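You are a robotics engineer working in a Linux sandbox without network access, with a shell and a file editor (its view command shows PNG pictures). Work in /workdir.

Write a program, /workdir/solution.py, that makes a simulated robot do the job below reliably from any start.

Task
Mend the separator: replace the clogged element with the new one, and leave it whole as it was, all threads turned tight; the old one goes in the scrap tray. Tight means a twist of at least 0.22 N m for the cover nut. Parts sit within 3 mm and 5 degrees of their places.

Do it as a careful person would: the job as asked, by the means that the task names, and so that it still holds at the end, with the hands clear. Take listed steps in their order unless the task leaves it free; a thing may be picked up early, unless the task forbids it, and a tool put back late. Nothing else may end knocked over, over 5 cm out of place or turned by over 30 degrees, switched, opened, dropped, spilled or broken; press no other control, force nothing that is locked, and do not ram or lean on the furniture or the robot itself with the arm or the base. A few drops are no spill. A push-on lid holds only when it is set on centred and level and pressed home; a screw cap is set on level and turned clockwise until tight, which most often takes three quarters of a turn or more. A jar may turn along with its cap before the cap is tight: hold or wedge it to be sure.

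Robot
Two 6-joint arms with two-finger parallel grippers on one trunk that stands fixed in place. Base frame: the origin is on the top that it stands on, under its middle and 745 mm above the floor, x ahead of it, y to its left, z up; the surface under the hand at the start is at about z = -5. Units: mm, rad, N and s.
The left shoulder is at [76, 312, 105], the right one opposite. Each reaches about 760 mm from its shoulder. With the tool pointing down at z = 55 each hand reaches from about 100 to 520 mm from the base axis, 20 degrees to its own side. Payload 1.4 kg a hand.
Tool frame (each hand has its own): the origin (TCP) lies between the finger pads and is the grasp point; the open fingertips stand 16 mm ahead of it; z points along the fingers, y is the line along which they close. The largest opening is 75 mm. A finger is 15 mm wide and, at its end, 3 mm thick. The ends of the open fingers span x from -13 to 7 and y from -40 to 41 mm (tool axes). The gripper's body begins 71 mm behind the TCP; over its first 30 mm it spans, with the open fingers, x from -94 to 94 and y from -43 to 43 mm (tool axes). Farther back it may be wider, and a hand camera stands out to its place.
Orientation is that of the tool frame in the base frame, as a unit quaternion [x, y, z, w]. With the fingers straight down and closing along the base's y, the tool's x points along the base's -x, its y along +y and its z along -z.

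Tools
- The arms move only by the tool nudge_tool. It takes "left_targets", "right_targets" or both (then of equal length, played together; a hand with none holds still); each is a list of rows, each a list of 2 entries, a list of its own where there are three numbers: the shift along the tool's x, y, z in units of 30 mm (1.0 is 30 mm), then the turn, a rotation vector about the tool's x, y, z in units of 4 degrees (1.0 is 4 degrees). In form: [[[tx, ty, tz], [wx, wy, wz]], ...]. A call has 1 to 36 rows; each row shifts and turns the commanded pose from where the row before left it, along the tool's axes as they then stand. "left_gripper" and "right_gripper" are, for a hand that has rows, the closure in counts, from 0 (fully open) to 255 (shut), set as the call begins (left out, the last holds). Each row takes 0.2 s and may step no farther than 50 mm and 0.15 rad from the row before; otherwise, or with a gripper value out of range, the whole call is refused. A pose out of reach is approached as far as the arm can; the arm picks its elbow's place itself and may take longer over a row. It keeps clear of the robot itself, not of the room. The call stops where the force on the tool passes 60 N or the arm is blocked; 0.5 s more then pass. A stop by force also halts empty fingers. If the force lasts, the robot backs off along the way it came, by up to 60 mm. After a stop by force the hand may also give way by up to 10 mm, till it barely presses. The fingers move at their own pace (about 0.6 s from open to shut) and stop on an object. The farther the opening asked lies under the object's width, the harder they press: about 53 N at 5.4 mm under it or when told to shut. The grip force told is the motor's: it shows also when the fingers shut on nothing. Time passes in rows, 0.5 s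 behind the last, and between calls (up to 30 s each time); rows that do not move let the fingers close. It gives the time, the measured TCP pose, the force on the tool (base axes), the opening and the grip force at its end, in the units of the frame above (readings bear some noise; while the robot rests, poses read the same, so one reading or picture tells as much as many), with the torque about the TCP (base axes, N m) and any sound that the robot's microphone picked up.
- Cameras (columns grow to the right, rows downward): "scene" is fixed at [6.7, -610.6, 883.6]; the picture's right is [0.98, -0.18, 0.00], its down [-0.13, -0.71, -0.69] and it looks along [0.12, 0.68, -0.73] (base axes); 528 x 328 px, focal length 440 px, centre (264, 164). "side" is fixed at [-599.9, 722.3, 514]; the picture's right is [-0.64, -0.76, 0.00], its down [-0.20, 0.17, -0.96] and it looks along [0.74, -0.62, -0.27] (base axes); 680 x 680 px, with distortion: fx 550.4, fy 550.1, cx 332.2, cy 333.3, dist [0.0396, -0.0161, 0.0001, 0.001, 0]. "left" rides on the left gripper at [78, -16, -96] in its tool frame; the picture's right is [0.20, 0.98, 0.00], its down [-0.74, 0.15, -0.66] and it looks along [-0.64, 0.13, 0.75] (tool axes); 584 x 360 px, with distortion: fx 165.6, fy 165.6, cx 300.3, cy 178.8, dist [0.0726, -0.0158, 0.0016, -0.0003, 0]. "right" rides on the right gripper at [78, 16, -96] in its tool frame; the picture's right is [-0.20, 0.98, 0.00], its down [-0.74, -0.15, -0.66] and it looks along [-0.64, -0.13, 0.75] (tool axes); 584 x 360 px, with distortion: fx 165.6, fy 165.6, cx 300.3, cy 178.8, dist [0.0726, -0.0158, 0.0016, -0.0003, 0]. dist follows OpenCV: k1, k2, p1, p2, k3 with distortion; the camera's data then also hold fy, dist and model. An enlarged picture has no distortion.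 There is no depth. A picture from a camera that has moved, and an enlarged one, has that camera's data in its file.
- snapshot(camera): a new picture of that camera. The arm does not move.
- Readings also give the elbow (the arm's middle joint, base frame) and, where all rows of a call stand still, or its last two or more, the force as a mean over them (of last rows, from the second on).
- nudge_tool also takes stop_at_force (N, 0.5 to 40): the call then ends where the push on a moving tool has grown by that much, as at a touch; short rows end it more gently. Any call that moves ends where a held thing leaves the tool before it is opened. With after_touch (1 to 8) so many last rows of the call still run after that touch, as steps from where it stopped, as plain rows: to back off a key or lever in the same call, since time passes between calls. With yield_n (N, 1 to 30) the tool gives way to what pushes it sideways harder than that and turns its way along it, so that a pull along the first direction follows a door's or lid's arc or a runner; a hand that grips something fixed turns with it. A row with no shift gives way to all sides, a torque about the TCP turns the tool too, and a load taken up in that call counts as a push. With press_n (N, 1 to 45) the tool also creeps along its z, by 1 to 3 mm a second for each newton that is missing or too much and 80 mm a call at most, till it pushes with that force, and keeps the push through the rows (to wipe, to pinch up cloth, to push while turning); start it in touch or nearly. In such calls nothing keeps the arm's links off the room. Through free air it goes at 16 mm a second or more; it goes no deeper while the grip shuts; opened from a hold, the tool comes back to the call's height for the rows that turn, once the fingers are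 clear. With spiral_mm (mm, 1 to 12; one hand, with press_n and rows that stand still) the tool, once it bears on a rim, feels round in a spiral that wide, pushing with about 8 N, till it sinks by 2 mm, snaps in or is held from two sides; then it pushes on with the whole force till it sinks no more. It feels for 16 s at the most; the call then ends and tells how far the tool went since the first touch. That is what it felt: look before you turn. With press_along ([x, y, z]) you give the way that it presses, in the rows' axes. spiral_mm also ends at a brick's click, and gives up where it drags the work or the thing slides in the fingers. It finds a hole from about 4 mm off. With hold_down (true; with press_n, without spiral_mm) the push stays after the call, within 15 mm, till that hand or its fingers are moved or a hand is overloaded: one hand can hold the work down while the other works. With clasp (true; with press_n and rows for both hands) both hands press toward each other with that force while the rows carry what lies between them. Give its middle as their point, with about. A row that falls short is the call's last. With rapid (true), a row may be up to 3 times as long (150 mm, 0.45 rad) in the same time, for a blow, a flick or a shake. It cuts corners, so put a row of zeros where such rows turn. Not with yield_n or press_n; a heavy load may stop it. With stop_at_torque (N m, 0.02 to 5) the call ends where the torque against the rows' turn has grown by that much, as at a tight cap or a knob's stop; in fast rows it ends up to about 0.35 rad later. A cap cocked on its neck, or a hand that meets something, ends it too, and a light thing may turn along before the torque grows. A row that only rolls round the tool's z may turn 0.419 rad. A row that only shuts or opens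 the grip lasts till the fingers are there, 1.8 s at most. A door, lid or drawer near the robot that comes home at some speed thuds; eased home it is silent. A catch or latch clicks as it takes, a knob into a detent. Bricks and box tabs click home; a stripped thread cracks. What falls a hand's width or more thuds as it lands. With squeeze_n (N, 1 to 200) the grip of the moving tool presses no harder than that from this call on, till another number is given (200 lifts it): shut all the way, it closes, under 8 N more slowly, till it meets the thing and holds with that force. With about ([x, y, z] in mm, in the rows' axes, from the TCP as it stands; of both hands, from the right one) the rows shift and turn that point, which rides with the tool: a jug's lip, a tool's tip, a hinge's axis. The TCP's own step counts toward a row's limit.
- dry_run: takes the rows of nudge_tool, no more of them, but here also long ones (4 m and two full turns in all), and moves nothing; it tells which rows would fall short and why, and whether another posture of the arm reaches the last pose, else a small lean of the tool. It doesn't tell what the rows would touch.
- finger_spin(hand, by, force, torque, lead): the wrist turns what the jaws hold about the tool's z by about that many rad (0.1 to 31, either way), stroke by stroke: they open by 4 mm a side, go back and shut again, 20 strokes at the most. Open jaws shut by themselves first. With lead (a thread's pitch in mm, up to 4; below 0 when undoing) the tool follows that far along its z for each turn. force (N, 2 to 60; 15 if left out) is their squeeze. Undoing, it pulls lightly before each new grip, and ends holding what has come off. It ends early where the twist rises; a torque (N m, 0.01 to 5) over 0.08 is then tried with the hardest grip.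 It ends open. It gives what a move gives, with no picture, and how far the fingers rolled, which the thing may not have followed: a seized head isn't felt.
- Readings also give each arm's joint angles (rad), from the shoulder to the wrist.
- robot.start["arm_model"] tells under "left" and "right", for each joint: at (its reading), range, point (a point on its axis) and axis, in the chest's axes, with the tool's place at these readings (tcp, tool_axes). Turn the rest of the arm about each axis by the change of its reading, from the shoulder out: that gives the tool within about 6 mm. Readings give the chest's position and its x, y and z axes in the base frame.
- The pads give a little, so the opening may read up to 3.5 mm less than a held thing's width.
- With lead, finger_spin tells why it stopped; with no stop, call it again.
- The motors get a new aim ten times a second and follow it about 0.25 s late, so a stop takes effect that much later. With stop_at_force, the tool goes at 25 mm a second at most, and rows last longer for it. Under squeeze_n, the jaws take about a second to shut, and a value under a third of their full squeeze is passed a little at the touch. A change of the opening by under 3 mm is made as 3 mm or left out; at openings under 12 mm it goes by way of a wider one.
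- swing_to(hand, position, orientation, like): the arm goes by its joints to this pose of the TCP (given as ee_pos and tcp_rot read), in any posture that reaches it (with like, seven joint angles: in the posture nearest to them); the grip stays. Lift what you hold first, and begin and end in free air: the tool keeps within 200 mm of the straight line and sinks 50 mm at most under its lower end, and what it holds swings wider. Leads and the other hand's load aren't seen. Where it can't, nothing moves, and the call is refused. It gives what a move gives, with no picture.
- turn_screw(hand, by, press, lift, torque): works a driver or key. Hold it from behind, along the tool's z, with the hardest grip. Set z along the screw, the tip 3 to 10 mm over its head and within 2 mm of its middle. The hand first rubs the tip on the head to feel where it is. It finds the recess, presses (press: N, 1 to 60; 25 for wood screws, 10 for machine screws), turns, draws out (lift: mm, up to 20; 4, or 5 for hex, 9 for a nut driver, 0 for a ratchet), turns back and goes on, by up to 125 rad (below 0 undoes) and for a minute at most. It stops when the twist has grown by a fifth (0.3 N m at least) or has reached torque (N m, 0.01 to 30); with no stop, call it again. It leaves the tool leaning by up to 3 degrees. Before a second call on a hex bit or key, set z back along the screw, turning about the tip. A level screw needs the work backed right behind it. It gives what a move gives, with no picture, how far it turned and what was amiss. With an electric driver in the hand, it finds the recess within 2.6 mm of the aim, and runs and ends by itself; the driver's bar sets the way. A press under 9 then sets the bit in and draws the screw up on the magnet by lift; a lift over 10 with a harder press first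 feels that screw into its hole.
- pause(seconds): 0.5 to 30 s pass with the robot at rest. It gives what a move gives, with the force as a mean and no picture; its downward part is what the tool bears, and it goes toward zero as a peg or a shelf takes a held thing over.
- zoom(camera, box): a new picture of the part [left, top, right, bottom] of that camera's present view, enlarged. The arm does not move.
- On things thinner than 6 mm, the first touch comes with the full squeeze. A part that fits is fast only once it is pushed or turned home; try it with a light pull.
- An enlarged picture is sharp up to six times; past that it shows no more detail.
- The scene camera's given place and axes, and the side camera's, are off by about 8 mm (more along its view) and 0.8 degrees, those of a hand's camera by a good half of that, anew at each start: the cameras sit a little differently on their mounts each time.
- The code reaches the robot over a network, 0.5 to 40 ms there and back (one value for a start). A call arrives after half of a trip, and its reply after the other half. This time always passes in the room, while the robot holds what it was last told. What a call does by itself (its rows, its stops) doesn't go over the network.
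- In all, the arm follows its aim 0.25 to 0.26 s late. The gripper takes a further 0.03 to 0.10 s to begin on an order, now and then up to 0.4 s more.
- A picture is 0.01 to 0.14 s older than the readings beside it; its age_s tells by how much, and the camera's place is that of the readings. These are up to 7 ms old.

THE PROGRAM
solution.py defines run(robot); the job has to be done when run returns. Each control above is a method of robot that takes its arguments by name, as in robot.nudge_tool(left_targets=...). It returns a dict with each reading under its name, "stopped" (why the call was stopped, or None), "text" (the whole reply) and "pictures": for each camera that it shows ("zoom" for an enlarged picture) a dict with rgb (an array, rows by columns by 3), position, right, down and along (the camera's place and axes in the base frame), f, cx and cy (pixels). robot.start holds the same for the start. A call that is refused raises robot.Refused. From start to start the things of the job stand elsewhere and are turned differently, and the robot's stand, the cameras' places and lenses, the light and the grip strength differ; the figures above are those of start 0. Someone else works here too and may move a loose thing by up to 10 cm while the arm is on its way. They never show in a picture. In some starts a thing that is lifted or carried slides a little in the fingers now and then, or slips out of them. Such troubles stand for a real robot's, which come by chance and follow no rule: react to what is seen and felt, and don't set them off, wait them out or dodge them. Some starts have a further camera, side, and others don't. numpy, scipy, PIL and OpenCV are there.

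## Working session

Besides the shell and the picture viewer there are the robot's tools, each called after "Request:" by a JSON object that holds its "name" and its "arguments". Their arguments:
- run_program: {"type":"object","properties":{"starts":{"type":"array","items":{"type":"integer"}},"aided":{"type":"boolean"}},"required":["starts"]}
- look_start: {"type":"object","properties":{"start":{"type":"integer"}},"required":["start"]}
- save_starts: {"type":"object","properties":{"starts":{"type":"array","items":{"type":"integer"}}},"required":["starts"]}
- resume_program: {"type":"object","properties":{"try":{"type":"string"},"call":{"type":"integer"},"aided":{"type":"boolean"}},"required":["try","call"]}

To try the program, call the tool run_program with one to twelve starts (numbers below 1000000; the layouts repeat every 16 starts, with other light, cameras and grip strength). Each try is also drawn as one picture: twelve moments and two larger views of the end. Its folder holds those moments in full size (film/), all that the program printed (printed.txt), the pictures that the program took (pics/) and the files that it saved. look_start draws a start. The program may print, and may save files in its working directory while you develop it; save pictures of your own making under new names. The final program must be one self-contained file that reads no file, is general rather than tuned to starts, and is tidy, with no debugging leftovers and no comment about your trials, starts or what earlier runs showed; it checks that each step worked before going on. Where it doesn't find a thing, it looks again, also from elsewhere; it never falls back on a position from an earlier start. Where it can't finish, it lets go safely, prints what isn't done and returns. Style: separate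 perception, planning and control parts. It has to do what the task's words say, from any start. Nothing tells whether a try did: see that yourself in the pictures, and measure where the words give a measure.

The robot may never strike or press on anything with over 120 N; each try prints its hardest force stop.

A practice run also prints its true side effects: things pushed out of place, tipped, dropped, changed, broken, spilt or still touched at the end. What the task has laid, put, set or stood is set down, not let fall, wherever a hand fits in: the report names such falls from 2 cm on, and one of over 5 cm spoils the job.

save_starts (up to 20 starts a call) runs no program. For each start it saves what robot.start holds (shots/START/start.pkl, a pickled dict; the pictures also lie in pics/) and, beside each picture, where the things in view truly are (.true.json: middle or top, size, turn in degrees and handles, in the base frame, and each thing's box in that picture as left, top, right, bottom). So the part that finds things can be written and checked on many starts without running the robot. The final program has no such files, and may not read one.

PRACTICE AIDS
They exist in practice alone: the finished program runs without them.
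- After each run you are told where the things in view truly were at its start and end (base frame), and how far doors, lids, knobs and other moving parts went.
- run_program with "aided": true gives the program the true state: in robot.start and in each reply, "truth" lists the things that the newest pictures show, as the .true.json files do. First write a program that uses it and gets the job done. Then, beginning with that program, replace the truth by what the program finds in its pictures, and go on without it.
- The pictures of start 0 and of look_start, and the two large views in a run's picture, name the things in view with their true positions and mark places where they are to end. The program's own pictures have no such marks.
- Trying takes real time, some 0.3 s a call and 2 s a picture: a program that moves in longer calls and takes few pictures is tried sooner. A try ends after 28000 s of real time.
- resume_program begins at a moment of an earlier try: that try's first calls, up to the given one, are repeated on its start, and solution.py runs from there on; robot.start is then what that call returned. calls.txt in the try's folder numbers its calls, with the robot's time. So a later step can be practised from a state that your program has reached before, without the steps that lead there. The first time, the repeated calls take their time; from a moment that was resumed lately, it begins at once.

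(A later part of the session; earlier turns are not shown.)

```bash
cd /workdir && cat solution.py | sed -n 1,700p
```

```text
"""Replace the clogged element of the fuel separator.

One arm does the job. It first calibrates itself from its hand camera, finds
the parts by fitting their outlines to pictures, and then takes the separator
apart and builds it up again, looking at the result of every step.

Units: mm, rad, N. Poses are 4 x 4 matrices in the base frame.
"""
import contextlib
import itertools
from dataclasses import dataclass, field, replace

import cv2
import numpy as np
from scipy.spatial import ConvexHull
from scipy.spatial.transform import Rotation


class Trouble(Exception):
    """A step did not work out."""


class Refusal(Trouble):
    """The robot would not begin a move."""


class Stopped(Trouble):
    """The robot ended a move early."""


# =============================================================================
# Geometry
# =============================================================================

UP = np.array([0.0, 0.0, 1.0])
RANDOM = np.random.default_rng(0)


def length(v):
    return np.linalg.norm(v, axis=-1)


def unit(v):
    v = np.asarray(v, float)
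    return v / np.maximum(length(v), 1e-12)[..., None]


def wrap(angle, period=2 * np.pi):
    return (angle + period / 2) % period - period / 2


def bearing(v):
    return np.arctan2(v[1], v[0])


def around(angle):
    """Level unit vectors at the given bearings."""
    return np.stack([np.cos(angle), np.sin(angle), np.zeros_like(angle)], axis=-1)


def rot(vector):
    return cv2.Rodrigues(np.asarray(vector, float))[0]


def rotvec(frame):
    return Rotation.from_matrix(frame[:3, :3]).as_rotvec()


def pose(position=(0, 0, 0), rotation=np.eye(3)):
    out = np.eye(4)
    out[:3, :3], out[:3, 3] = rotation, position
    return out


def small_pose(six):
    return pose(six[:3], rot(six[3:6]))


def six_of(frame):
    return np.r_[frame[:3, 3], rotvec(frame)]


def adjoint(frame):
    """Turns small moves in a frame's axes into the same moves in its parent's axes."""
    turn = frame[:3, :3]
    return np.block([[turn, np.cross(frame[:3, 3], turn.T).T], [np.zeros((3, 3)), turn]])


def inv(frame):
    return pose(-frame[:3, :3].T @ frame[:3, 3], frame[:3, :3].T)


def apply(frame, points):
    return np.asarray(points, float) @ frame[:3, :3].T + frame[:3, 3]


def raised(frame, height):
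    return pose(height * UP) @ frame


def swivel(centre, angle):
    """A turn about the vertical through `centre`."""
    turn = rot(angle * UP)
    return pose(centre - turn @ centre, turn)


def blend(a, b, t):
    return pose(a[:3, 3] + t * (b[:3, 3] - a[:3, 3]), a[:3, :3] @ rot(t * rotvec(inv(a) @ b)))


def apart(a, b):
    """Distance and angle between two poses."""
    step = inv(a) @ b
    return length(step[:3, 3]), np.arccos(np.clip((np.trace(step) - 2) / 2, -1, 1))


def steps_between(a, b, distance, angle):
    """Even steps from one pose to another, none longer than `distance` and `angle`."""
    count = 1 + int((np.array(apart(a, b)) / [distance, angle]).max())
    return [blend(a, b, (i + 1) / count) for i in range(count)]


def tilt_of(frame):
    return np.arccos(np.clip(frame[2, 2], -1, 1))


def is_lying(frame):
    return np.sin(tilt_of(frame)) > 0.4


def aligning(a, b):
    """The least move that lays the origin and z axis of one pose on those of another."""
    across = np.cross(a[:3, 2], b[:3, 2])
    turn = rot(unit(across) * np.arctan2(length(across), a[:3, 2] @ b[:3, 2]))
    return pose(b[:3, 3] - turn @ a[:3, 3], turn)


def prism(radius, low, high, centre=(0, 0, 0)):
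    """Corners of an upright prism that encloses a cylinder."""
    ring = radius / np.cos(np.pi / 12) * around((np.arange(12) + 0.5) * np.pi / 6) + centre
    return np.vstack([ring + z * UP for z in np.linspace(low, high, 2 + int((high - low) // 35))])


def box(xs, ys, zs):
    return np.array(list(itertools.product(xs, ys, zs)), float)


# =============================================================================
# The robot's build
# =============================================================================

SIDE = {"left": 1.0, "right": -1.0}
FULL_OPENING = 75.0
TOOL_DOWN = np.diag([-1.0, 1.0, -1.0])

# An arm at zero joint angles: upper arm upright, forearm ahead, fingers down.
JOINT_POINTS = np.array([[0, 0, 0], [20, 0, 0], [20, 0, 264], [265, 0, 324], [265, 0, 250], [265, 0, 250.0]])
JOINT_AXES = np.array([[0, 0, 1], [0, 1, 0], [0, 1, 0], [0, 1, 0], [-1, 0, 0], [0, 0, -1.0]])
JOINT_LOW = np.array([-2.58, -1.535, -1.535, -3.106, -1.535, -2.059])
JOINT_HIGH = np.array([2.58, 2.059, 1.483, -0.035, 1.535, 2.059])
HOME_TCP = pose([221.0, 0, 83.7], TOOL_DOWN)
WRIST = apply(inv(HOME_TCP), JOINT_POINTS[5])
LINK_MASSES = [(1, 1.4, [20, 0, 132]), (2, 1.0, [140, 0, 315]), (3, 0.45, [300, 0, 262]),
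               (4, 0.4, [265, 0, 245]), (5, 0.7, [262, 0, 175])]
SAG_PER_NM = np.radians([0, 0.08, 0.13, 0.25, 1.05, 0])


def arm_base(hand):
    return np.array([60.0, 300.0 * SIDE[hand], 105.0])


def tool_pose(position, heading, lean):
    """Fingers down, then leaned by `lean` so that they point toward `heading`."""
    return pose(position, rot(heading * UP) @ rot([0, -lean, 0]) @ TOOL_DOWN)


def heading_of(tool):
    return bearing(tool[:3, 1]) - np.pi / 2


class Chain:
    """The six links of an arm whose shoulder has the pose `base`."""

    def __init__(self, base):
        self.base = base

    def frames(self, q):
        frame, frames = self.base, []
        for point, axis, angle in zip(JOINT_POINTS, JOINT_AXES, q):
            turn = rot(axis * angle)
            frame = frame @ pose(point - turn @ point, turn)
            frames.append(frame)
        return frames

    def forward(self, q):
        return self.frames(q)[-1] @ HOME_TCP

    def inverse(self, tool):
        """Joint angles for a tool pose (elbow up), or None if it is too far away."""
        tool = inv(self.base) @ tool
        wrist = apply(tool, WRIST)
        yaw = bearing(wrist)
        axes = rot(-yaw * UP) @ tool[:3, :3]
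        bend = np.arcsin(np.clip(-axes[1, 2], -1, 1))
        pitch = np.arctan2(-axes[0, 2], -axes[2, 2])
        rest = rot([bend, 0, 0]) @ rot([0, -pitch, 0]) @ axes
        roll = np.arctan2(rest[0, 1], rest[1, 1])
        offset, upper, fore, drop = length(np.diff(JOINT_POINTS[:5], axis=0))
        out = length(wrist[:2]) + drop * np.sin(pitch) - offset
        high = wrist[2] + drop * np.cos(pitch)
        cosine = (out ** 2 + high ** 2 - upper ** 2 - fore ** 2) / (2 * upper * fore)
        if abs(cosine) > 1:
            return None
        knee = np.arccos(cosine)
        shoulder = np.arctan2(out, high) - np.arctan2(fore * np.sin(knee), upper + fore * cosine)
        elbow = knee - np.arctan2(*(JOINT_POINTS[3] - JOINT_POINTS[2])[::2])
        return np.array([yaw, shoulder, elbow, pitch - shoulder - elbow, bend, roll])

    def torques(self, q, masses):
        """What gravity does to the joints (N m) through masses given as link, kg and centre."""
        frames = self.frames(q)
        pivots = np.array([apply(f, p) for f, p in zip(frames, JOINT_POINTS)])
        axes = np.array([f[:3, :3] @ a for f, a in zip(frames, JOINT_AXES)])
        torques = np.zeros(6)
        for link, mass, centre in masses:
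            lever = apply(frames[link], centre) - pivots
            moment = lever[:, 0] * axes[:, 1] - lever[:, 1] * axes[:, 0]
            torques[:link + 1] += 0.00981 * mass * moment[:link + 1]
        return torques

    def sag(self, q):
        """How far the joints bend under the arm's weight, unseen by the motors."""
        return SAG_PER_NM * self.torques(q, LINK_MASSES)


def read_pose(reply, hand):
    return pose(reply[hand + "_ee_pos"], Rotation.from_quat(reply[hand + "_tcp_rot"]).as_matrix())


def camera_pose(picture):
    axes = np.column_stack([picture["right"], picture["down"], picture["along"]])
    return pose(picture["position"], Rotation.from_matrix(axes).as_matrix())


class Kinematics:
    """Links what the motors read to where the hand and its camera truly are, in a frame that is level."""

    def __init__(self, hand, start):
        self.hand = hand
        self.read = Chain(pose(arm_base(hand)))
        self.given_mount = inv(read_pose(start, hand)) @ camera_pose(start["pictures"][hand])
        self.set_errors(np.zeros(14))

    def set_errors(self, errors):
        """Takes six joint offsets, the six errors of the camera's mount and the two tilts of the stand."""
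        self.errors, self.offsets = errors, errors[:6]
        self.mount = self.given_mount @ small_pose(errors[6:12])
        self.true = Chain(pose(arm_base(self.hand), rot([*errors[12:], 0])))

    def true_angles(self, motors):
        return motors + self.offsets + self.read.sag(motors)

    def motor_angles(self, q):
        return q - self.offsets - self.read.sag(q - self.offsets)

    def true_pose(self, reading):
        return self.true.forward(self.true_angles(self.read.inverse(reading)))

    def reading_at(self, picture):
        return camera_pose(picture) @ inv(self.given_mount)


def hand_hulls(opening):
    """Corner points of the gripper's convex pieces, in the tool frame."""
    hulls = [box((-92, 6), (-45, 45), (-52, -82)), box((-75, -13), (-31, 31), (-82, -150))]
    finger = np.array([[7.5, 0, 16], [7.5, 3.5, 16], [-5, 0, 16], [-5, 3.5, 16], [8, 0, -53], [8, 23, -53],
                       [-56, 0, -53], [-56, 23, -53]])
    carriage = box((-95, 8), (-1, 25), (-40, -62))
    for side in (1, -1):
        hulls += [(piece + [0, opening / 2, 0]) * [1, side, 1] for piece in (finger, carriage)]
    return hulls


# =============================================================================
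# The things of the job. Each has its own frame: origin under its middle, z up.
# =============================================================================

# Heights above the table
TRAY_FLOOR = 4.0
SEAT, BOWL_RIM, ELEMENT_TOP, TUBE_TOP, STUD_TIP = 43.0, 50.0, 125.0, 128.0, 170.0
COVER_ON_STUD = 76.0            # the cover's foot when the stud meets its bore
NUT_SEAT, THREAD_START = 155.0, 164.0
PITCH = 1.5


def crease(points, tangents, first, second, outline_only=False):
    """Edge samples: place, direction and the normals of the two faces that meet there."""
    columns = np.broadcast_arrays(points, unit(tangents), unit(first), unit(second))
    return np.column_stack([*columns, np.full(len(points), outline_only)])


def rim(radius, z, facing, count=48, side=1, centre=(0, 0, 0)):
    """A circle where a level face (looking up: +1, down: -1) meets a wall (outer: +1, inner: -1)."""
    out = around((np.arange(count) + 0.5) * 2 * np.pi / count)
    return crease(radius * out + z * UP + centre, np.cross(UP, out), side * out if side else facing * UP,
                  facing * UP if facing else side * out)


def border(corners, count, normal=UP):
    """The sides of a flat polygon."""
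    shares = np.linspace(0.1, 0.9, count)[:, None]
    corners = np.asarray(corners, float)
    return np.vstack([crease(a + shares * (b - a), b - a, normal, normal)
                      for a, b in zip(corners, np.roll(corners, 1, axis=0))])


def rectangle(x, y, z):
    return np.array([[x, y, z], [-x, y, z], [-x, -y, z], [x, -y, z]], float)


def wall(radius, low, high, count):
    """Samples of a turned surface: radius, height, and the normal's outward and upward parts."""
    return np.array([[radius, z, 1.0, 0.0] for z in np.linspace(low, high, count)])


@dataclass(eq=False)
class Shape:
    """What a thing looks like, how much room it takes and how it can rest."""
    name: str
    edges: np.ndarray
    hulls: list
    turned: np.ndarray = field(default_factory=lambda: np.zeros((0, 4)))
    cores: tuple = ()           # opaque cylinders (radius, low, high), which hide what lies behind them
    colour: str = ""            # what the spots look like
    spots: tuple = ()
    blanks: tuple = ()          # places that lack the colour
    skin: float = 0.0           # spots on the axis are seen on a wall of this radius
    symmetry: float = 0.0       # the turn about z after which it looks the same; 0 if it is round
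    radius: float = 0.0
    height: float = 0.0
    rests: tuple = (0,)         # the tilts, in degrees, at which it can rest on the table
    perches: tuple = ()         # the heights at which it can rest on the stud, its seat first

    @property
    def size(self):
        """How far it reaches from its middle."""
        return length(np.vstack(self.hulls) - self.height / 2 * UP).max()

    def middle(self, place):
        return apply(place, self.height / 2 * UP)

    def resting(self, spot, tilt=0, direction=0.0):
        """Its pose on a level surface, with its middle over `spot` and its axis tilted toward `direction`."""
        turn = rot(direction * UP) @ rot([0, np.radians(tilt), 0]) @ rot(np.pi / 6 * UP)
        lowest = (np.vstack(self.hulls) @ turn[2]).min()
        return pose(spot - self.height / 2 * turn[:, 2] * [1, 1, 0] - lowest * UP, turn)

    def outline(self, eyes, thin=1):
        """Points, directions and visibility of the outline, for each eye (in the shape's frame)."""
        edges, (r, z, outward, upward) = self.edges[::thin], self.turned[::thin].T
        sight = unit(eyes[:, None] - edges[:, :3])
        first, second = (sight * edges[:, 6:9]).sum(axis=2) > 0, (sight * edges[:, 9:12]).sum(axis=2) > 0
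        seen = [np.where(edges[:, 12] > 0, first ^ second, first | second)]
        points, tangents = [np.broadcast_to(edges[:, :3], sight.shape)], [np.broadcast_to(edges[:, 3:6], sight.shape)]
        cosine = (outward * r - upward * (eyes[:, 2:] - z)) / (outward * length(eyes[:, :2])[:, None] + 1e-9)
        for side in (1, -1):
            out = around(bearing(eyes.T)[:, None] + side * np.arccos(np.clip(cosine, -1, 1)))
            points.append(r[:, None] * out + z[:, None] * UP)
            tangents.append(outward[:, None] * UP - upward[:, None] * out)
            seen.append(np.abs(cosine) < 0.95)
        points, tangents, seen = (np.concatenate(pieces, axis=1) for pieces in (points, tangents, seen))
        return points, tangents, seen & ~self.hides(eyes[:, None], points, -0.8)

    def hides(self, eye, points, grown):
        """Whether the sight lines from the eye to the points cross a core."""
        way = eye - points
        a, b = (way[..., :2] ** 2).sum(axis=-1) + 1e-9, (way[..., :2] * points[..., :2]).sum(axis=-1)
        hidden = np.zeros(a.shape, bool)
        for radius, low, high in self.cores:
            square = b ** 2 - a * ((points[..., :2] ** 2).sum(axis=-1) - (radius + grown) ** 2)
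            root = np.sqrt(np.maximum(square, 0))
            levels = [(z - points[..., 2]) / (way[..., 2] + 1e-9) for z in (low - grown, high + grown)]
            enters = np.maximum(np.maximum((-b - root) / a, np.minimum(*levels)), 0)
            hidden |= enters < np.minimum(np.minimum((-b + root) / a, np.maximum(*levels)), 1)
        return hidden


def joined(lower, upper, place):
    """One shape made of two on the same axis; `place` is the upper one's pose in the frame of the lower."""
< truncated lines 390-429 >
...nts = 19.8 * corner + np.linspace(low + 2, high - 2, 4)[:, None] * UP
            edges.append(crease(points, UP, before, after, outline_only=True))
    return Shape("cover nut", np.vstack(edges), [prism(12.9, 0, low), prism(20, low, high)], wall(12.9, 1, 6.5, 6),
                 cores=((12.9, 0, low), (17.3, low, high)), colour="dark", spots=((0, 0, 13), (0, 0, 19)),
                 skin=17.0, symmetry=np.pi / 3, radius=20.0, height=24.0, rests=(0, 47, 90, 180),
                 perches=(THREAD_START, NUT_SEAT + 2))


def base_shape():
    bolts = rectangle(62, 52, 13)
    edges = [border(rectangle(75.2, 65.2, 5.7), 12), rim(49.8, 50.0, 1, 64, side=0), rim(44.5, 50.0, 1, 48, side=0)]
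    edges += [rim(5.4, 0.0, 1, 18, side=0, centre=bolt) for bolt in bolts] + [rim(3.8, 170.0, 1, 12, side=0)]
    hulls = [box((-76, 76), (-66, 66), (0, 13)), prism(54, 0, 50), box((-92, 92), (-12, 12), (0, 40)), prism(8, 0, 170)]
    return Shape("separator", np.vstack(edges), hulls, np.vstack([wall(7.0, 56, 124, 10), wall(4.8, 133, 166, 12)]),
                 cores=((50, 0, 50),), colour="yellow",
                 spots=(*bolts, (80, 0, 24), (-80, 0, 24)), symmetry=np.pi, radius=50.0, height=170.0)


def tray_shape():
    hulls = [box((-90, 90), (-70, 70), (0, TRAY_FLOOR))]
    for side in (1, -1):
        hulls += [box((86 * side, 90 * side), (-70, 70), (0, 35)), box((-90, 90), (66 * side, 70 * side), (0, 35))]
    return Shape("scrap tray", border(rectangle(90, 70, 35), 14), hulls, colour="red",
                 spots=(*rectangle(72, 52, 32), (0, 0, 32)), symmetry=np.pi, radius=70.0, height=35.0)


def leaflet_shape():
    face = np.array([[-210, -96, 1], [210, -96, 1], [210, 45, 264], [-210, 45, 264.0]])
    hull = np.vstack([face + [0, -3, 2], face + [0, 8, 2], rectangle(210, 97, 0)])
    return Shape("leaflet", border(face, 14, np.array([0, -0.88, 0.47])), [hull], colour="pale",
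                 spots=tuple(0.9 * face + 0.1 * face.mean(axis=0)), symmetry=2 * np.pi, radius=210.0, height=265.0)


NEW, OLD = element_shape("new element", "yellow"), element_shape("clogged element", "dark")
COVER, NUT, BASE, TRAY, LEAFLET = cover_shape(), nut_shape(), base_shape(), tray_shape(), leaflet_shape()


# =============================================================================
# Perception: pictures
# =============================================================================

class View:
    """An undistorted picture of the hand camera, with where it was taken from."""

    def __init__(self, picture, kinematics, opening):
        self.rgb = np.ascontiguousarray(picture["rgb"], np.uint8)
        self.f = float(picture["f"])
        self.centre = np.array([picture["cx"], picture["cy"]]) - 0.5
        self.size = np.array(self.rgb.shape[1::-1])
        self.light = np.percentile(self.rgb[::8, ::8, 1], 75) + 4.0
        self.smooth = cv2.GaussianBlur(256 * self.rgb.astype(np.uint16), (0, 0), 0.8)
        self.shade = 0.5 * float(self.rgb.mean()) + 5.0
        self.opening = opening
        self.reading = kinematics.reading_at(picture)
        self.edge_maps = {}
        self.locate(kinematics)

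    def locate(self, kinematics):
        self.tool = kinematics.true_pose(self.reading)
        self.camera = self.tool @ kinematics.mount
        self.eye = self.camera[:3, 3]
        self.covered = self.hand_mask()

    def shift(self, correction):
        """Corrects where the picture was taken from."""
        self.tool, self.camera = correction @ self.tool, correction @ self.camera
        self.eye = self.camera[:3, 3]

    def project(self, points):
        """Pixels of points, and whether they show."""
        local = (points - self.eye) @ self.camera[:3, :3]
        pixels = self.centre + self.f * local[..., :2] / np.maximum(local[..., 2:], 1.0)
        inside = (local[..., 2] > 20) & ((pixels > 2) & (pixels < self.size - 3)).all(axis=-1)
        return pixels, inside & ~self.at(self.covered, pixels)

    def rays(self, pixels):
        """Directions, in the camera's axes, in which these pixels look."""
        flat = (np.asarray(pixels, float) - self.centre) / self.f
        return unit(np.column_stack([flat, np.ones(len(flat))]))

    def mask_of(self, hulls, margin):
        """The pixels that convex bodies cover, or come within `margin` (rad) of."""
        mask = np.zeros(self.rgb.shape[:2], np.uint8)
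        for hull in hulls:
            local = apply(inv(self.camera), hull)
            corners = cv2.convexHull(np.int32(self.centre + self.f * local[:, :2] / np.maximum(local[:, 2:], 10.0)))
            cv2.fillConvexPoly(mask, corners, 1)
            cv2.polylines(mask, [corners], True, 1, 1 + int(2 * margin * self.f))
        return mask > 0

    def hand_mask(self, margin=0.025):
        return self.mask_of([apply(self.tool, hull) for hull in hand_hulls(self.opening)], margin)

    def between_fingers(self):
        """Counts as covered only what can hide a part that is between the fingers."""
        body = [apply(self.tool, hull) for hull in hand_hulls(self.opening) if hull[:, 2].max() < 0]
        self.covered = self.mask_of(body, 0.005)
        return self

    @staticmethod
    def at(image, pixels):
        index = np.clip(np.rint(pixels), 0, np.array(image.shape[1::-1]) - 1).astype(int)
        return image[index[..., 1], index[..., 0]]

    def tones(self, blur):
        """The picture on a logarithmic scale, so that contrast counts alike in light and shade."""
        light = cv2.GaussianBlur(self.rgb.astype(np.float32), (0, 0), blur)
        return np.log(light + self.shade)

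    def edges_at(self, pixels, blur):
        """Per pixel a complex number: twice the edge normal's angle, and a strength that levels off at 1."""
        stride = max(1, int(blur) // 2)
        if blur not in self.edge_maps:
            down, right = np.gradient(self.tones(blur)[::stride, ::stride], stride, axis=(0, 1))
            slope = (right + 1j * down) * np.float32(np.hypot(blur, 0.8))
            edges = (slope ** 2).sum(axis=2) / ((np.abs(slope) ** 2).sum(axis=2) + 0.04 ** 2)
            self.edge_maps[blur] = np.int8(127 * np.dstack([edges.real, edges.imag]))
        edges = self.at(self.edge_maps[blur], pixels / stride)
        return (edges[..., 0] + 1j * edges[..., 1]) / 127

    def looks(self, colour, pixels):
        """From 0 to 1, how much the pixels are of that colour."""
        red, green, blue = np.moveaxis(self.at(self.rgb, pixels) + 4.0, -1, 0)
        ratio, none, full = {"red": (red / green, 1.25, 1.65),
                             "yellow": (green / blue, 1.3, 1.7),
                             "dark": (green / self.light, 0.85, 0.6),
                             "pale": (green / self.light, 0.55, 0.85)}[colour]
        return np.clip((ratio - none) / (full - none), 0, 1)


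# =============================================================================
# Perception: finding a shape's pose from its outline
# =============================================================================

def trace(shape, places, view, others=(), thin=1):
    """The outline of a shape at each of `places`: points, pixels, normals in the picture, visibility."""
    turns, shifts = places[:, :3, :3], places[:, :3, 3]
    points, tangents, seen = shape.outline(np.einsum("cji,cj->ci", turns, view.eye - shifts), thin)
    points = points @ turns.transpose(0, 2, 1) + shifts[:, None]
    pixels, shown = view.project(points)
    along = unit(view.project(points + 0.1 * tangents @ turns.transpose(0, 2, 1))[0] - pixels)
    for other, place in others:
        seen = seen & ~other.hides(apply(inv(place), view.eye), apply(inv(place), points), 0.5)
    return points, pixels, along[..., ::-1] * [1, -1], seen & shown


def colour_agreement(shape, places, views):
    """From 0 to 1, how well the pictures have the shape's colour at each place."""
    if not shape.colour:
        return np.ones(len(places))
    spots = np.array(shape.spots + shape.blanks) @ places[:, :3, :3].transpose(0, 2, 1) + places[:, None, :3, 3]
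    axes, blank, total, count = places[:, None, :3, 2], np.arange(spots.shape[1]) >= len(shape.spots), 0.3, 0.5
    for view in views:
        pixels, shown = view.project(spots + shape.skin * unit(np.cross(axes, np.cross(view.eye - spots, axes))))
        total = total + (np.abs(view.looks(shape.colour, pixels) - blank) * shown).sum(axis=1)
        count = count + shown.sum(axis=1)
    return total / count


def edge_agreement(shape, places, views, slack, others=(), thin=1):
    """From 0 to 1, how well the pictures show the shape's outline within `slack` (mm) of each place."""
    if len(places) > 600:
        halves = np.array_split(places, 2)
        return np.concatenate([edge_agreement(shape, half, views, slack, others, thin) for half in halves])
    total, count = 0.0, 0.0
    for view in views:
        distance = np.median(length(places[:, :3, 3] + shape.height / 2 * UP - view.eye))
        blur = 2 ** np.clip(np.round(np.log2(0.6 * slack * view.f / distance)), 0, 4)
        _, pixels, normals, seen = trace(shape, places, view, others, thin)
        match = (view.edges_at(pixels, blur) * (normals[..., 0] - 1j * normals[..., 1]) ** 2).real
        total, count = total + (match * seen).sum(axis=1), count + seen.sum(axis=1) + 0.1 * seen.shape[1]
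    return total / count


def edges_near(view, pixels, normals, reach):
    """For each outline pixel the offset along its normal to the likeliest edge, and that edge's strength."""
    steps = np.arange(-int(reach) - 2, int(reach) + 3)
    lanes = np.array([-2, 0, 2])[:, None, None, None] * (normals[:, None, ::-1] * [1, -1])
    grid = np.float32(pixels[:, None] + steps[:, None] * normals[:, None] + lanes)
    lanes = [cv2.remap(view.smooth, lane, None, cv2.INTER_LINEAR, borderMode=cv2.BORDER_REPLICATE) for lane in grid]
    profile = np.mean(lanes, axis=0) / 256
    slope = length(np.gradient(profile, axis=1)) / (profile.mean(axis=(1, 2))[:, None] + view.shade)
    before, middle, after = slope[:, :-2], slope[:, 1:-1], slope[:, 2:]
    strength = np.where((middle > before) & (middle >= after), middle ** 2 / (middle ** 2 + 0.04 ** 2), 0)
    offsets = steps[1:-1] + 0.5 * (after - before) / np.maximum(2 * middle - before - after, 1e-9)
    best = (np.sqrt(strength * middle) * np.exp(-0.5 * (steps[1:-1] / (0.6 * reach)) ** 2)).argmax(axis=1)
    rows = np.arange(len(pixels))
    return np.clip(offsets[rows, best], -reach - 2, reach + 2), strength[rows, best]


def outline_slopes(shape, place, view, others):
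    """The visible outline: pixels, normals, pixels per mm, and how it shifts with small moves in the shape's frame."""
    points, pixels, normals, seen = (a[0] for a in trace(shape, place[None], view, others))
    points, pixels, normals = points[seen], pixels[seen], normals[seen]
    depth = (points - view.eye) @ view.camera[:3, 2]
    pull = np.column_stack([view.f * normals, ((view.centre - pixels) * normals).sum(axis=1)]) / depth[:, None]
    pull = pull @ view.camera[:3, :3].T @ place[:3, :3]
    scale = view.f / max((place[:3, 3] - view.eye) @ view.camera[:3, 2], 50.0)
    return pixels, normals, scale, np.column_stack([pull, np.cross(apply(inv(place), points), pull)])


def outline_equations(shape, place, view, reach, others):
    """Normal equations for the small move, in the shape's frame, that lays its outline on the picture's edges."""
    pixels, normals, scale, slope = outline_slopes(shape, place, view, others)
    if len(pixels) < 6:
        return np.zeros((6, 6)), np.zeros(6)
    offsets, strength = edges_near(view, pixels, normals, max(reach * scale, 2.0))
    noise = np.hypot(0.7, 0.25 * reach * scale)
    weight = strength * noise ** 2 / (noise ** 2 + 0.5 * offsets ** 2) ** 2
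    return (slope.T * weight) @ slope, slope.T @ (weight * offsets)


def home_in(shape, guess, views, doubt, others):
    """A coarse-to-fine random search for a few different moves that explain the pictures, in multiples of `doubt`."""
    random, count = np.random.default_rng(0), doubt.shape[1]
    outlines = [outline_slopes(shape, guess, view, others) for view in views]
    slopes = np.vstack([slope / scale for _, _, scale, slope in outlines]) @ doubt
    squares, axes = np.linalg.eigh(slopes.T @ slopes / max(len(slopes), 1))
    effect = np.sqrt(np.maximum(squares, 1e-12))
    best, slack = np.zeros((1, count)), max(effect.max() / 2, 0.8)
    tries = 1.3 * random.normal(size=(int(min(40 * np.prod(np.hypot(1, 2 * effect / slack)), 2500)), count))
    while slack > 0.35:
        tries = np.vstack([best, tries])
        places = guess @ np.array([small_pose(move) for move in tries @ (doubt @ axes).T])
        scores = edge_agreement(shape, places, views, slack + 0.3, others, thin=2) - 0.002 * (tries ** 2).sum(axis=1)
        tries, best = tries[np.argsort(-scores - 0.5 * colour_agreement(shape, places, views))], []
        while len(tries) and len(best) < 12:
            best.append(tries[0])
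            tries = tries[length((tries - tries[0]) * effect) > slack]
        slack *= 0.7
        scatter = random.normal(size=(40 * len(best), count)) * np.minimum(0.9, 0.7 * slack / effect)
        tries = np.repeat(best, 40, axis=0) + scatter
    return np.array(best[:4]) @ axes.T


@dataclass
class Sighting:
    """A pose at which a thing was seen, and how well the pictures bear it out."""
    place: np.ndarray
    score: float                # how well the outline lies on edges, from 0 to 1
    colour: float               # how well the colour agrees, from 0 to 1
    weight: np.ndarray          # the inverse covariance of the place, in the shape's frame

    @property
    def merit(self):
        return self.score + 0.5 * self.colour

    @property
    def is_sure(self):
        return self.score > 0.27 and self.colour > 0.45


def fit(shape, guess, views, doubt, others=()):
    """Refines a pose. The columns of `doubt` are the likely errors of the guess, as moves in the shape's frame."""
    sightings = []
    for amounts in home_in(shape, guess, views, doubt, others):
        for reach in (2.5, 2.0, 1.5, 1.2, 1.0, 0.8, 0.8):
            place = guess @ small_pose(doubt @ amounts)
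            equations = [outline_equations(shape, place, view, reach, others) for view in views]
            normal, pull = (sum(terms) for terms in zip(*equations))
            stiffness = np.eye(len(amounts)) + doubt.T @ normal @ doubt
            amounts = amounts + np.linalg.solve(stiffness, doubt.T @ pull - amounts)
        place = guess @ small_pose(doubt @ amounts)
        score = edge_agreement(shape, place[None], views, 0.5, others)[0] - 0.002 * amounts @ amounts
        sightings.append(Sighting(place, score, colour_agreement(shape, place[None], views)[0], normal))
    return max(sightings, key=lambda sighting: sighting.merit)


def doubt_of(sideways, upward, tilt=0.0, turn=0.0):
    return np.diag([sideways, sideways, upward, tilt, tilt, turn])
```

Request:
{"name": "run_program", "arguments": {"starts": [400,401,402,403,404,405,406,407,408,409]}}

```text
start 400: the program ran to its end; ended at 1003 s after 643 calls; force stops 0; side effects: none; picture: runs/027_start400/film.png
truly, at the start (base frame, mm): new element middle [28.0, -112.0, 36.0], turned 161.0 degrees; filter cover middle [127.0, 111.0, 94.0], turned -83.0 degrees; cover nut middle [127.0, 111.0, 164.0], turned -174.0 degrees; clogged element middle [127.0, 111.0, 79.0], turned -83.0 degrees; scrap top [187.0, -123.0, -1.0], turned -83.0 degrees; scrap tray middle [187.0, -123.0, 12.0], turned -83.0 degrees; leaflet middle [394.0, 237.0, 127.0], turned -68.0 degrees; click torque wrench handle middle [783.0, -220.0, 290.0], turned to -0.0 degrees (shut 0.0, open 8.0)
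truly, at the end (base frame, mm): new element middle [126.0, 110.0, 79.0], turned -173.0 degrees; filter cover middle [128.0, 111.0, 94.0], turned -70.0 degrees; cover nut middle [127.0, 111.0, 162.0], turned -168.0 degrees; clogged element middle [190.0, -119.0, 40.0], turned -147.0 degrees; scrap top [187.0, -123.0, -1.0], turned -83.0 degrees; scrap tray middle [187.0, -123.0, 12.0], turned -83.0 degrees; leaflet middle [394.0, 237.0, 127.0], turned -68.0 degrees
truly, parts that move: click torque wrench handle turns from 0 (shut) to 8 (open) degrees: -0 at the start, -0 to -0 on the way, -0 at the end; torque wrench head turns from -1 (shut) to 4 (open) degrees: 0 at the start, 0 to 0 on the way, 0 at the end
The separator is mended.

start 401: the program ran to its end; ended at 1986 s after 698 calls; force stops 0; side effects: none; picture: runs/027_start401/film.png
truly, at the start (base frame, mm): new element middle [37.0, -106.0, 33.0], turned 125.0 degrees; filter cover middle [181.0, 64.0, 91.0], turned -90.0 degrees; cover nut middle [181.0, 64.0, 159.0], turned -90.0 degrees; clogged element middle [181.0, 64.0, 76.0], turned -90.0 degrees; scrap top [212.0, -176.0, -4.0], turned -90.0 degrees; scrap tray middle [212.0, -176.0, 9.0], turned -90.0 degrees; leaflet middle [456.0, 87.0, 124.0], turned -85.0 degrees; click torque wrench handle middle [793.0, -343.0, 287.0], turned to -0.0 degrees (shut 0.0, open 8.0)
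truly, at the end (base frame, mm): new element middle [37.0, -106.0, 33.0], turned 125.0 degrees; filter cover middle [140.0, 530.0, 34.0], turned 23.0 degrees; cover nut middle [414.0, -255.0, 4.0], turned -100.0 degrees; clogged element middle [181.0, 64.0, 76.0], turned -90.0 degrees; scrap top [212.0, -176.0, -4.0], turned -90.0 degrees; scrap tray middle [212.0, -176.0, 9.0], turned -90.0 degrees; leaflet middle [456.0, 87.0, 124.0], turned -85.0 degrees
truly, parts that move: click torque wrench handle turns from 0 (shut) to 8 (open) degrees: -0 at the start, -0 to -0 on the way, -0 at the end; torque wrench head turns from -1 (shut) to 4 (open) degrees: 0 at the start, 0 to 0 on the way, 0 at the end
Setback: stopped in row 7 (right hand): the held thing left the tool; the commanded pose is now the measured one
Setback: the filter cover is not to be found
Setback: the filter cover is not to be found
Setback: the filter cover is not to be found
Setback: the filter cover is not to be found
Setback: the filter cover is not to be found
Not done: the clogged element is not in its place; the new element is not in its place; the filter cover is not in its place; the cover nut is not in its place; the nut is not tight

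start 402: the program ran to its end; ended at 978 s after 626 calls; force stops 0; side effects: none; picture: runs/027_start402/film.png
truly, at the start (base frame, mm): new element middle [186.0, -398.0, 35.0], turned 110.0 degrees; filter cover middle [236.0, -196.0, 93.0], turned -47.0 degrees; cover nut middle [236.0, -196.0, 162.0], turned 144.0 degrees; clogged element middle [236.0, -196.0, 78.0], turned -47.0 degrees; scrap top [422.0, -350.0, -2.0], turned -47.0 degrees; scrap tray middle [422.0, -350.0, 12.0], turned -47.0 degrees; leaflet middle [335.0, 66.0, 127.0], turned -39.0 degrees; steel spacer bar middle [800.0, 430.0, 160.0], turned 133.0 degrees
truly, at the end (base frame, mm): new element middle [236.0, -196.0, 78.0], turned -168.0 degrees; filter cover middle [237.0, -195.0, 93.0], turned -47.0 degrees; cover nut middle [236.0, -196.0, 161.0], turned -37.0 degrees; clogged element middle [423.0, -351.0, 39.0], turned -43.0 degrees; scrap top [422.0, -350.0, -2.0], turned -47.0 degrees; scrap tray middle [422.0, -350.0, 12.0], turned -47.0 degrees; leaflet middle [335.0, 66.0, 127.0], turned -39.0 degrees
truly, parts that move: torque wrench head turns from -1 (shut) to 4 (open) degrees: 0 at the start, 0 to 0 on the way, 0 at the end
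The separator is mended.

start 403: the program ran to its end; ended at 1023 s after 647 calls; force stops 0; side effects: none; picture: runs/027_start403/film.png
truly, at the start (base frame, mm): new element middle [51.0, -136.0, 35.0], turned 173.0 degrees; filter cover middle [191.0, 119.0, 93.0], turned -94.0 degrees; cover nut middle [191.0, 119.0, 161.0], turned -94.0 degrees; clogged element middle [191.0, 119.0, 78.0], turned -94.0 degrees; scrap top [204.0, -122.0, -2.0], turned -94.0 degrees; leaflet middle [433.0, 275.0, 127.0], turned -94.0 degrees; scrap tray middle [204.0, -122.0, 12.0], turned -94.0 degrees; click torque wrench handle middle [772.0, -332.0, 289.0], turned to -0.0 degrees (shut 0.0, open 8.0)
truly, at the end (base frame, mm): new element middle [191.0, 120.0, 78.0], turned -168.0 degrees; filter cover middle [191.0, 119.0, 93.0], turned -70.0 degrees; cover nut middle [191.0, 119.0, 161.0], turned -156.0 degrees; clogged element middle [209.0, -118.0, 39.0], turned -121.0 degrees; scrap top [204.0, -122.0, -2.0], turned -94.0 degrees; scrap tray middle [204.0, -122.0, 12.0], turned -94.0 degrees; leaflet middle [433.0, 275.0, 127.0], turned -94.0 degrees
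truly, parts that move: click torque wrench handle turns from 0 (shut) to 8 (open) degrees: -0 at the start, -0 to -0 on the way, -0 at the end; torque wrench head turns from -1 (shut) to 4 (open) degrees: 0 at the start, 0 to 0 on the way, 0 at the end
The separator is mended.

start 404: the program ran to its end; ended at 948 s after 601 calls; force stops 0; side effects: none; picture: runs/027_start404/film.png
truly, at the start (base frame, mm): new element middle [63.0, -80.0, 38.0], turned -96.0 degrees; filter cover middle [182.0, 98.0, 96.0], turned -94.0 degrees; cover nut middle [182.0, 98.0, 165.0], turned -171.0 degrees; clogged element middle [182.0, 98.0, 81.0], turned -94.0 degrees; scrap top [193.0, -143.0, 1.0], turned -94.0 degrees; leaflet middle [489.0, 79.0, 129.0], turned -89.0 degrees; scrap tray middle [193.0, -143.0, 14.0], turned -94.0 degrees; click torque wrench handle middle [758.0, -358.0, 292.0], turned to -0.0 degrees (shut 0.0, open 8.0)
truly, at the end (base frame, mm): new element middle [181.0, 99.0, 81.0], turned -155.0 degrees; filter cover middle [182.0, 99.0, 96.0], turned -81.0 degrees; cover nut middle [182.0, 98.0, 164.0], turned -166.0 degrees; clogged element middle [195.0, -138.0, 42.0], turned -156.0 degrees; scrap top [193.0, -143.0, 1.0], turned -94.0 degrees; scrap tray middle [193.0, -143.0, 14.0], turned -94.0 degrees; leaflet middle [489.0, 79.0, 129.0], turned -89.0 degrees
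truly, parts that move: click torque wrench handle turns from 0 (shut) to 8 (open) degrees: -0 at the start, -0 to -0 on the way, -0 at the end; torque wrench head turns from -1 (shut) to 4 (open) degrees: 0 at the start, 0 to 0 on the way, 0 at the end
The separator is mended.

start 405: the program ran to its end; ended at 1187 s after 710 calls; force stops 0; side effects: none; picture: runs/027_start405/film.png
truly, at the start (base frame, mm): new element middle [63.0, -151.0, 41.0], turned -11.0 degrees; filter cover middle [178.0, 53.0, 99.0], turned -86.0 degrees; cover nut middle [178.0, 53.0, 168.0], turned 97.0 degrees; clogged element middle [178.0, 53.0, 84.0], turned -86.0 degrees; scrap top [223.0, -185.0, 4.0], turned -86.0 degrees; scrap tray middle [223.0, -185.0, 17.0], turned -86.0 degrees; leaflet middle [391.0, 144.0, 133.0], turned -87.0 degrees; click torque wrench handle middle [813.0, -318.0, 295.0], turned to -0.0 degrees (shut 0.0, open 8.0)
truly, at the end (base frame, mm): new element middle [178.0, 54.0, 84.0], turned -18.0 degrees; filter cover middle [178.0, 53.0, 99.0], turned -94.0 degrees; cover nut middle [178.0, 53.0, 167.0], turned -142.0 degrees; clogged element middle [224.0, -185.0, 45.0], turned 166.0 degrees; scrap top [223.0, -185.0, 4.0], turned -86.0 degrees; scrap tray middle [223.0, -185.0, 17.0], turned -86.0 degrees; leaflet middle [391.0, 144.0, 133.0], turned -87.0 degrees
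truly, parts that move: click torque wrench handle turns from 0 (shut) to 8 (open) degrees: -0 at the start, -0 to -0 on the way, -0 at the end; torque wrench head turns from -1 (shut) to 4 (open) degrees: 0 at the start, 0 to 0 on the way, 0 at the end
Setback: the new element is not where it should be
The separator is mended.

start 406: the program ran to its end; ended at 991 s after 635 calls; force stops 0; side effects: none; picture: runs/027_start406/film.png
truly, at the start (base frame, mm): new element middle [63.0, -140.0, 37.0], turned 92.0 degrees; filter cover middle [142.0, 41.0, 95.0], turned -79.0 degrees; cover nut middle [142.0, 41.0, 164.0], turned 17.0 degrees; clogged element middle [142.0, 41.0, 80.0], turned -79.0 degrees; scrap top [217.0, -189.0, 0.0], turned -79.0 degrees; scrap tray middle [217.0, -189.0, 14.0], turned -79.0 degrees; leaflet middle [388.0, 128.0, 129.0], turned -73.0 degrees
truly, at the end (base frame, mm): new element middle [142.0, 41.0, 80.0], turned 120.0 degrees; filter cover middle [143.0, 41.0, 95.0], turned -80.0 degrees; cover nut middle [142.0, 41.0, 163.0], turned -68.0 degrees; clogged element middle [219.0, -190.0, 41.0], turned -66.0 degrees; scrap top [217.0, -189.0, 0.0], turned -79.0 degrees; scrap tray middle [217.0, -189.0, 14.0], turned -79.0 degrees; leaflet middle [388.0, 128.0, 129.0], turned -73.0 degrees
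truly, parts that move: click torque wrench handle turns from 0 (shut) to 8 (open) degrees: -0 at the start, -0 to -0 on the way, -0 at the end; torque wrench head turns from -1 (shut) to 4 (open) degrees: 0 at the start, 0 to 0 on the way, 0 at the end
The separator is mended.

start 407: the program ran to its end; ended at 1245 s after 598 calls; force stops 0; side effects: none; picture: runs/027_start407/film.png
truly, at the start (base frame, mm): new element middle [49.0, -132.0, 39.0], turned -135.0 degrees; filter cover middle [198.0, 85.0, 97.0], turned -95.0 degrees; cover nut middle [198.0, 85.0, 168.0], turned -155.0 degrees; clogged element middle [198.0, 85.0, 82.0], turned -95.0 degrees; scrap top [206.0, -156.0, 2.0], turned -95.0 degrees; leaflet middle [434.0, 96.0, 131.0], turned -93.0 degrees; scrap tray middle [206.0, -156.0, 16.0], turned -95.0 degrees; click torque wrench handle middle [767.0, -380.0, 293.0], turned to -0.0 degrees (shut 0.0, open 8.0)
truly, at the end (base frame, mm): new element middle [198.0, 86.0, 82.0], turned -108.0 degrees; filter cover middle [259.0, 361.0, 40.0], turned 48.0 degrees; cover nut middle [395.0, -244.0, 10.0], turned -118.0 degrees; clogged element middle [203.0, -154.0, 43.0], turned -49.0 degrees; scrap tray middle [206.0, -156.0, 16.0], turned -95.0 degrees; leaflet middle [434.0, 96.0, 131.0], turned -93.0 degrees
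truly, parts that move: click torque wrench handle turns from 0 (shut) to 8 (open) degrees: -0 at the start, -0 to -0 on the way, -0 at the end; torque wrench head turns from -1 (shut) to 4 (open) degrees: 0 at the start, 0 to 0 on the way, 0 at the end
Setback: stopped in row 8 (right hand): the held thing left the tool; the commanded pose is now the measured one
Setback: no way to move the filter cover
Setback: no way to move the filter cover
Setback: no way to move the filter cover
Setback: no way to move the filter cover
Setback: no way to move the filter cover
Setback: no way to move the filter cover
Not done: the filter cover is not in its place; the cover nut is not in its place; the nut is not tight

start 408: the program ran to its end; ended at 935 s after 572 calls; force stops 0; side effects: none; picture: runs/027_start408/film.png
truly, at the start (base frame, mm): new element middle [46.0, -148.0, 37.0], turned 124.0 degrees; filter cover middle [178.0, -41.0, 95.0], turned -78.0 degrees; cover nut middle [178.0, -41.0, 165.0], turned 56.0 degrees; clogged element middle [178.0, -41.0, 80.0], turned -78.0 degrees; scrap top [255.0, -270.0, 0.0], turned -78.0 degrees; scrap tray middle [255.0, -270.0, 14.0], turned -78.0 degrees; leaflet middle [452.0, 132.0, 129.0], turned -70.0 degrees
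truly, at the end (base frame, mm): new element middle [178.0, -41.0, 80.0], turned 134.0 degrees; filter cover middle [178.0, -41.0, 95.0], turned -80.0 degrees; cover nut middle [178.0, -41.0, 163.0], turned -68.0 degrees; clogged element middle [260.0, -269.0, 41.0], turned -168.0 degrees; scrap top [255.0, -270.0, 0.0], turned -78.0 degrees; scrap tray middle [255.0, -270.0, 14.0], turned -78.0 degrees; leaflet middle [452.0, 132.0, 129.0], turned -70.0 degrees
truly, parts that move: torque wrench head turns from -1 (shut) to 4 (open) degrees: 0 at the start, 0 to 0 on the way, 0 at the end
The separator is mended.

start 409: the program ran to its end; ended at 946 s after 595 calls; force stops 0; side effects: none; picture: runs/027_start409/film.png
truly, at the start (base frame, mm): new element middle [57.0, -117.0, 37.0], turned 80.0 degrees; filter cover middle [180.0, 40.0, 95.0], turned -81.0 degrees; cover nut middle [180.0, 40.0, 164.0], turned -85.0 degrees; clogged element middle [180.0, 40.0, 80.0], turned -81.0 degrees; scrap top [248.0, -192.0, 0.0], turned -81.0 degrees; scrap tray middle [248.0, -192.0, 13.0], turned -81.0 degrees; leaflet middle [446.0, 131.0, 128.0], turned -68.0 degrees
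truly, at the end (base frame, mm): new element middle [180.0, 41.0, 80.0], turned 18.0 degrees; filter cover middle [181.0, 40.0, 95.0], turned -80.0 degrees; cover nut middle [180.0, 40.0, 163.0], turned -160.0 degrees; clogged element middle [250.0, -187.0, 41.0], turned -144.0 degrees; scrap top [248.0, -192.0, 0.0], turned -81.0 degrees; scrap tray middle [248.0, -192.0, 13.0], turned -81.0 degrees; leaflet middle [446.0, 131.0, 128.0], turned -68.0 degrees
truly, parts that move: click torque wrench handle turns from 0 (shut) to 8 (open) degrees: -0 at the start, -0 to -0 on the way, -0 at the end; torque wrench head turns from -1 (shut) to 4 (open) degrees: 0 at the start, 0 to 0 on the way, 0 at the end
The separator is mended.
```

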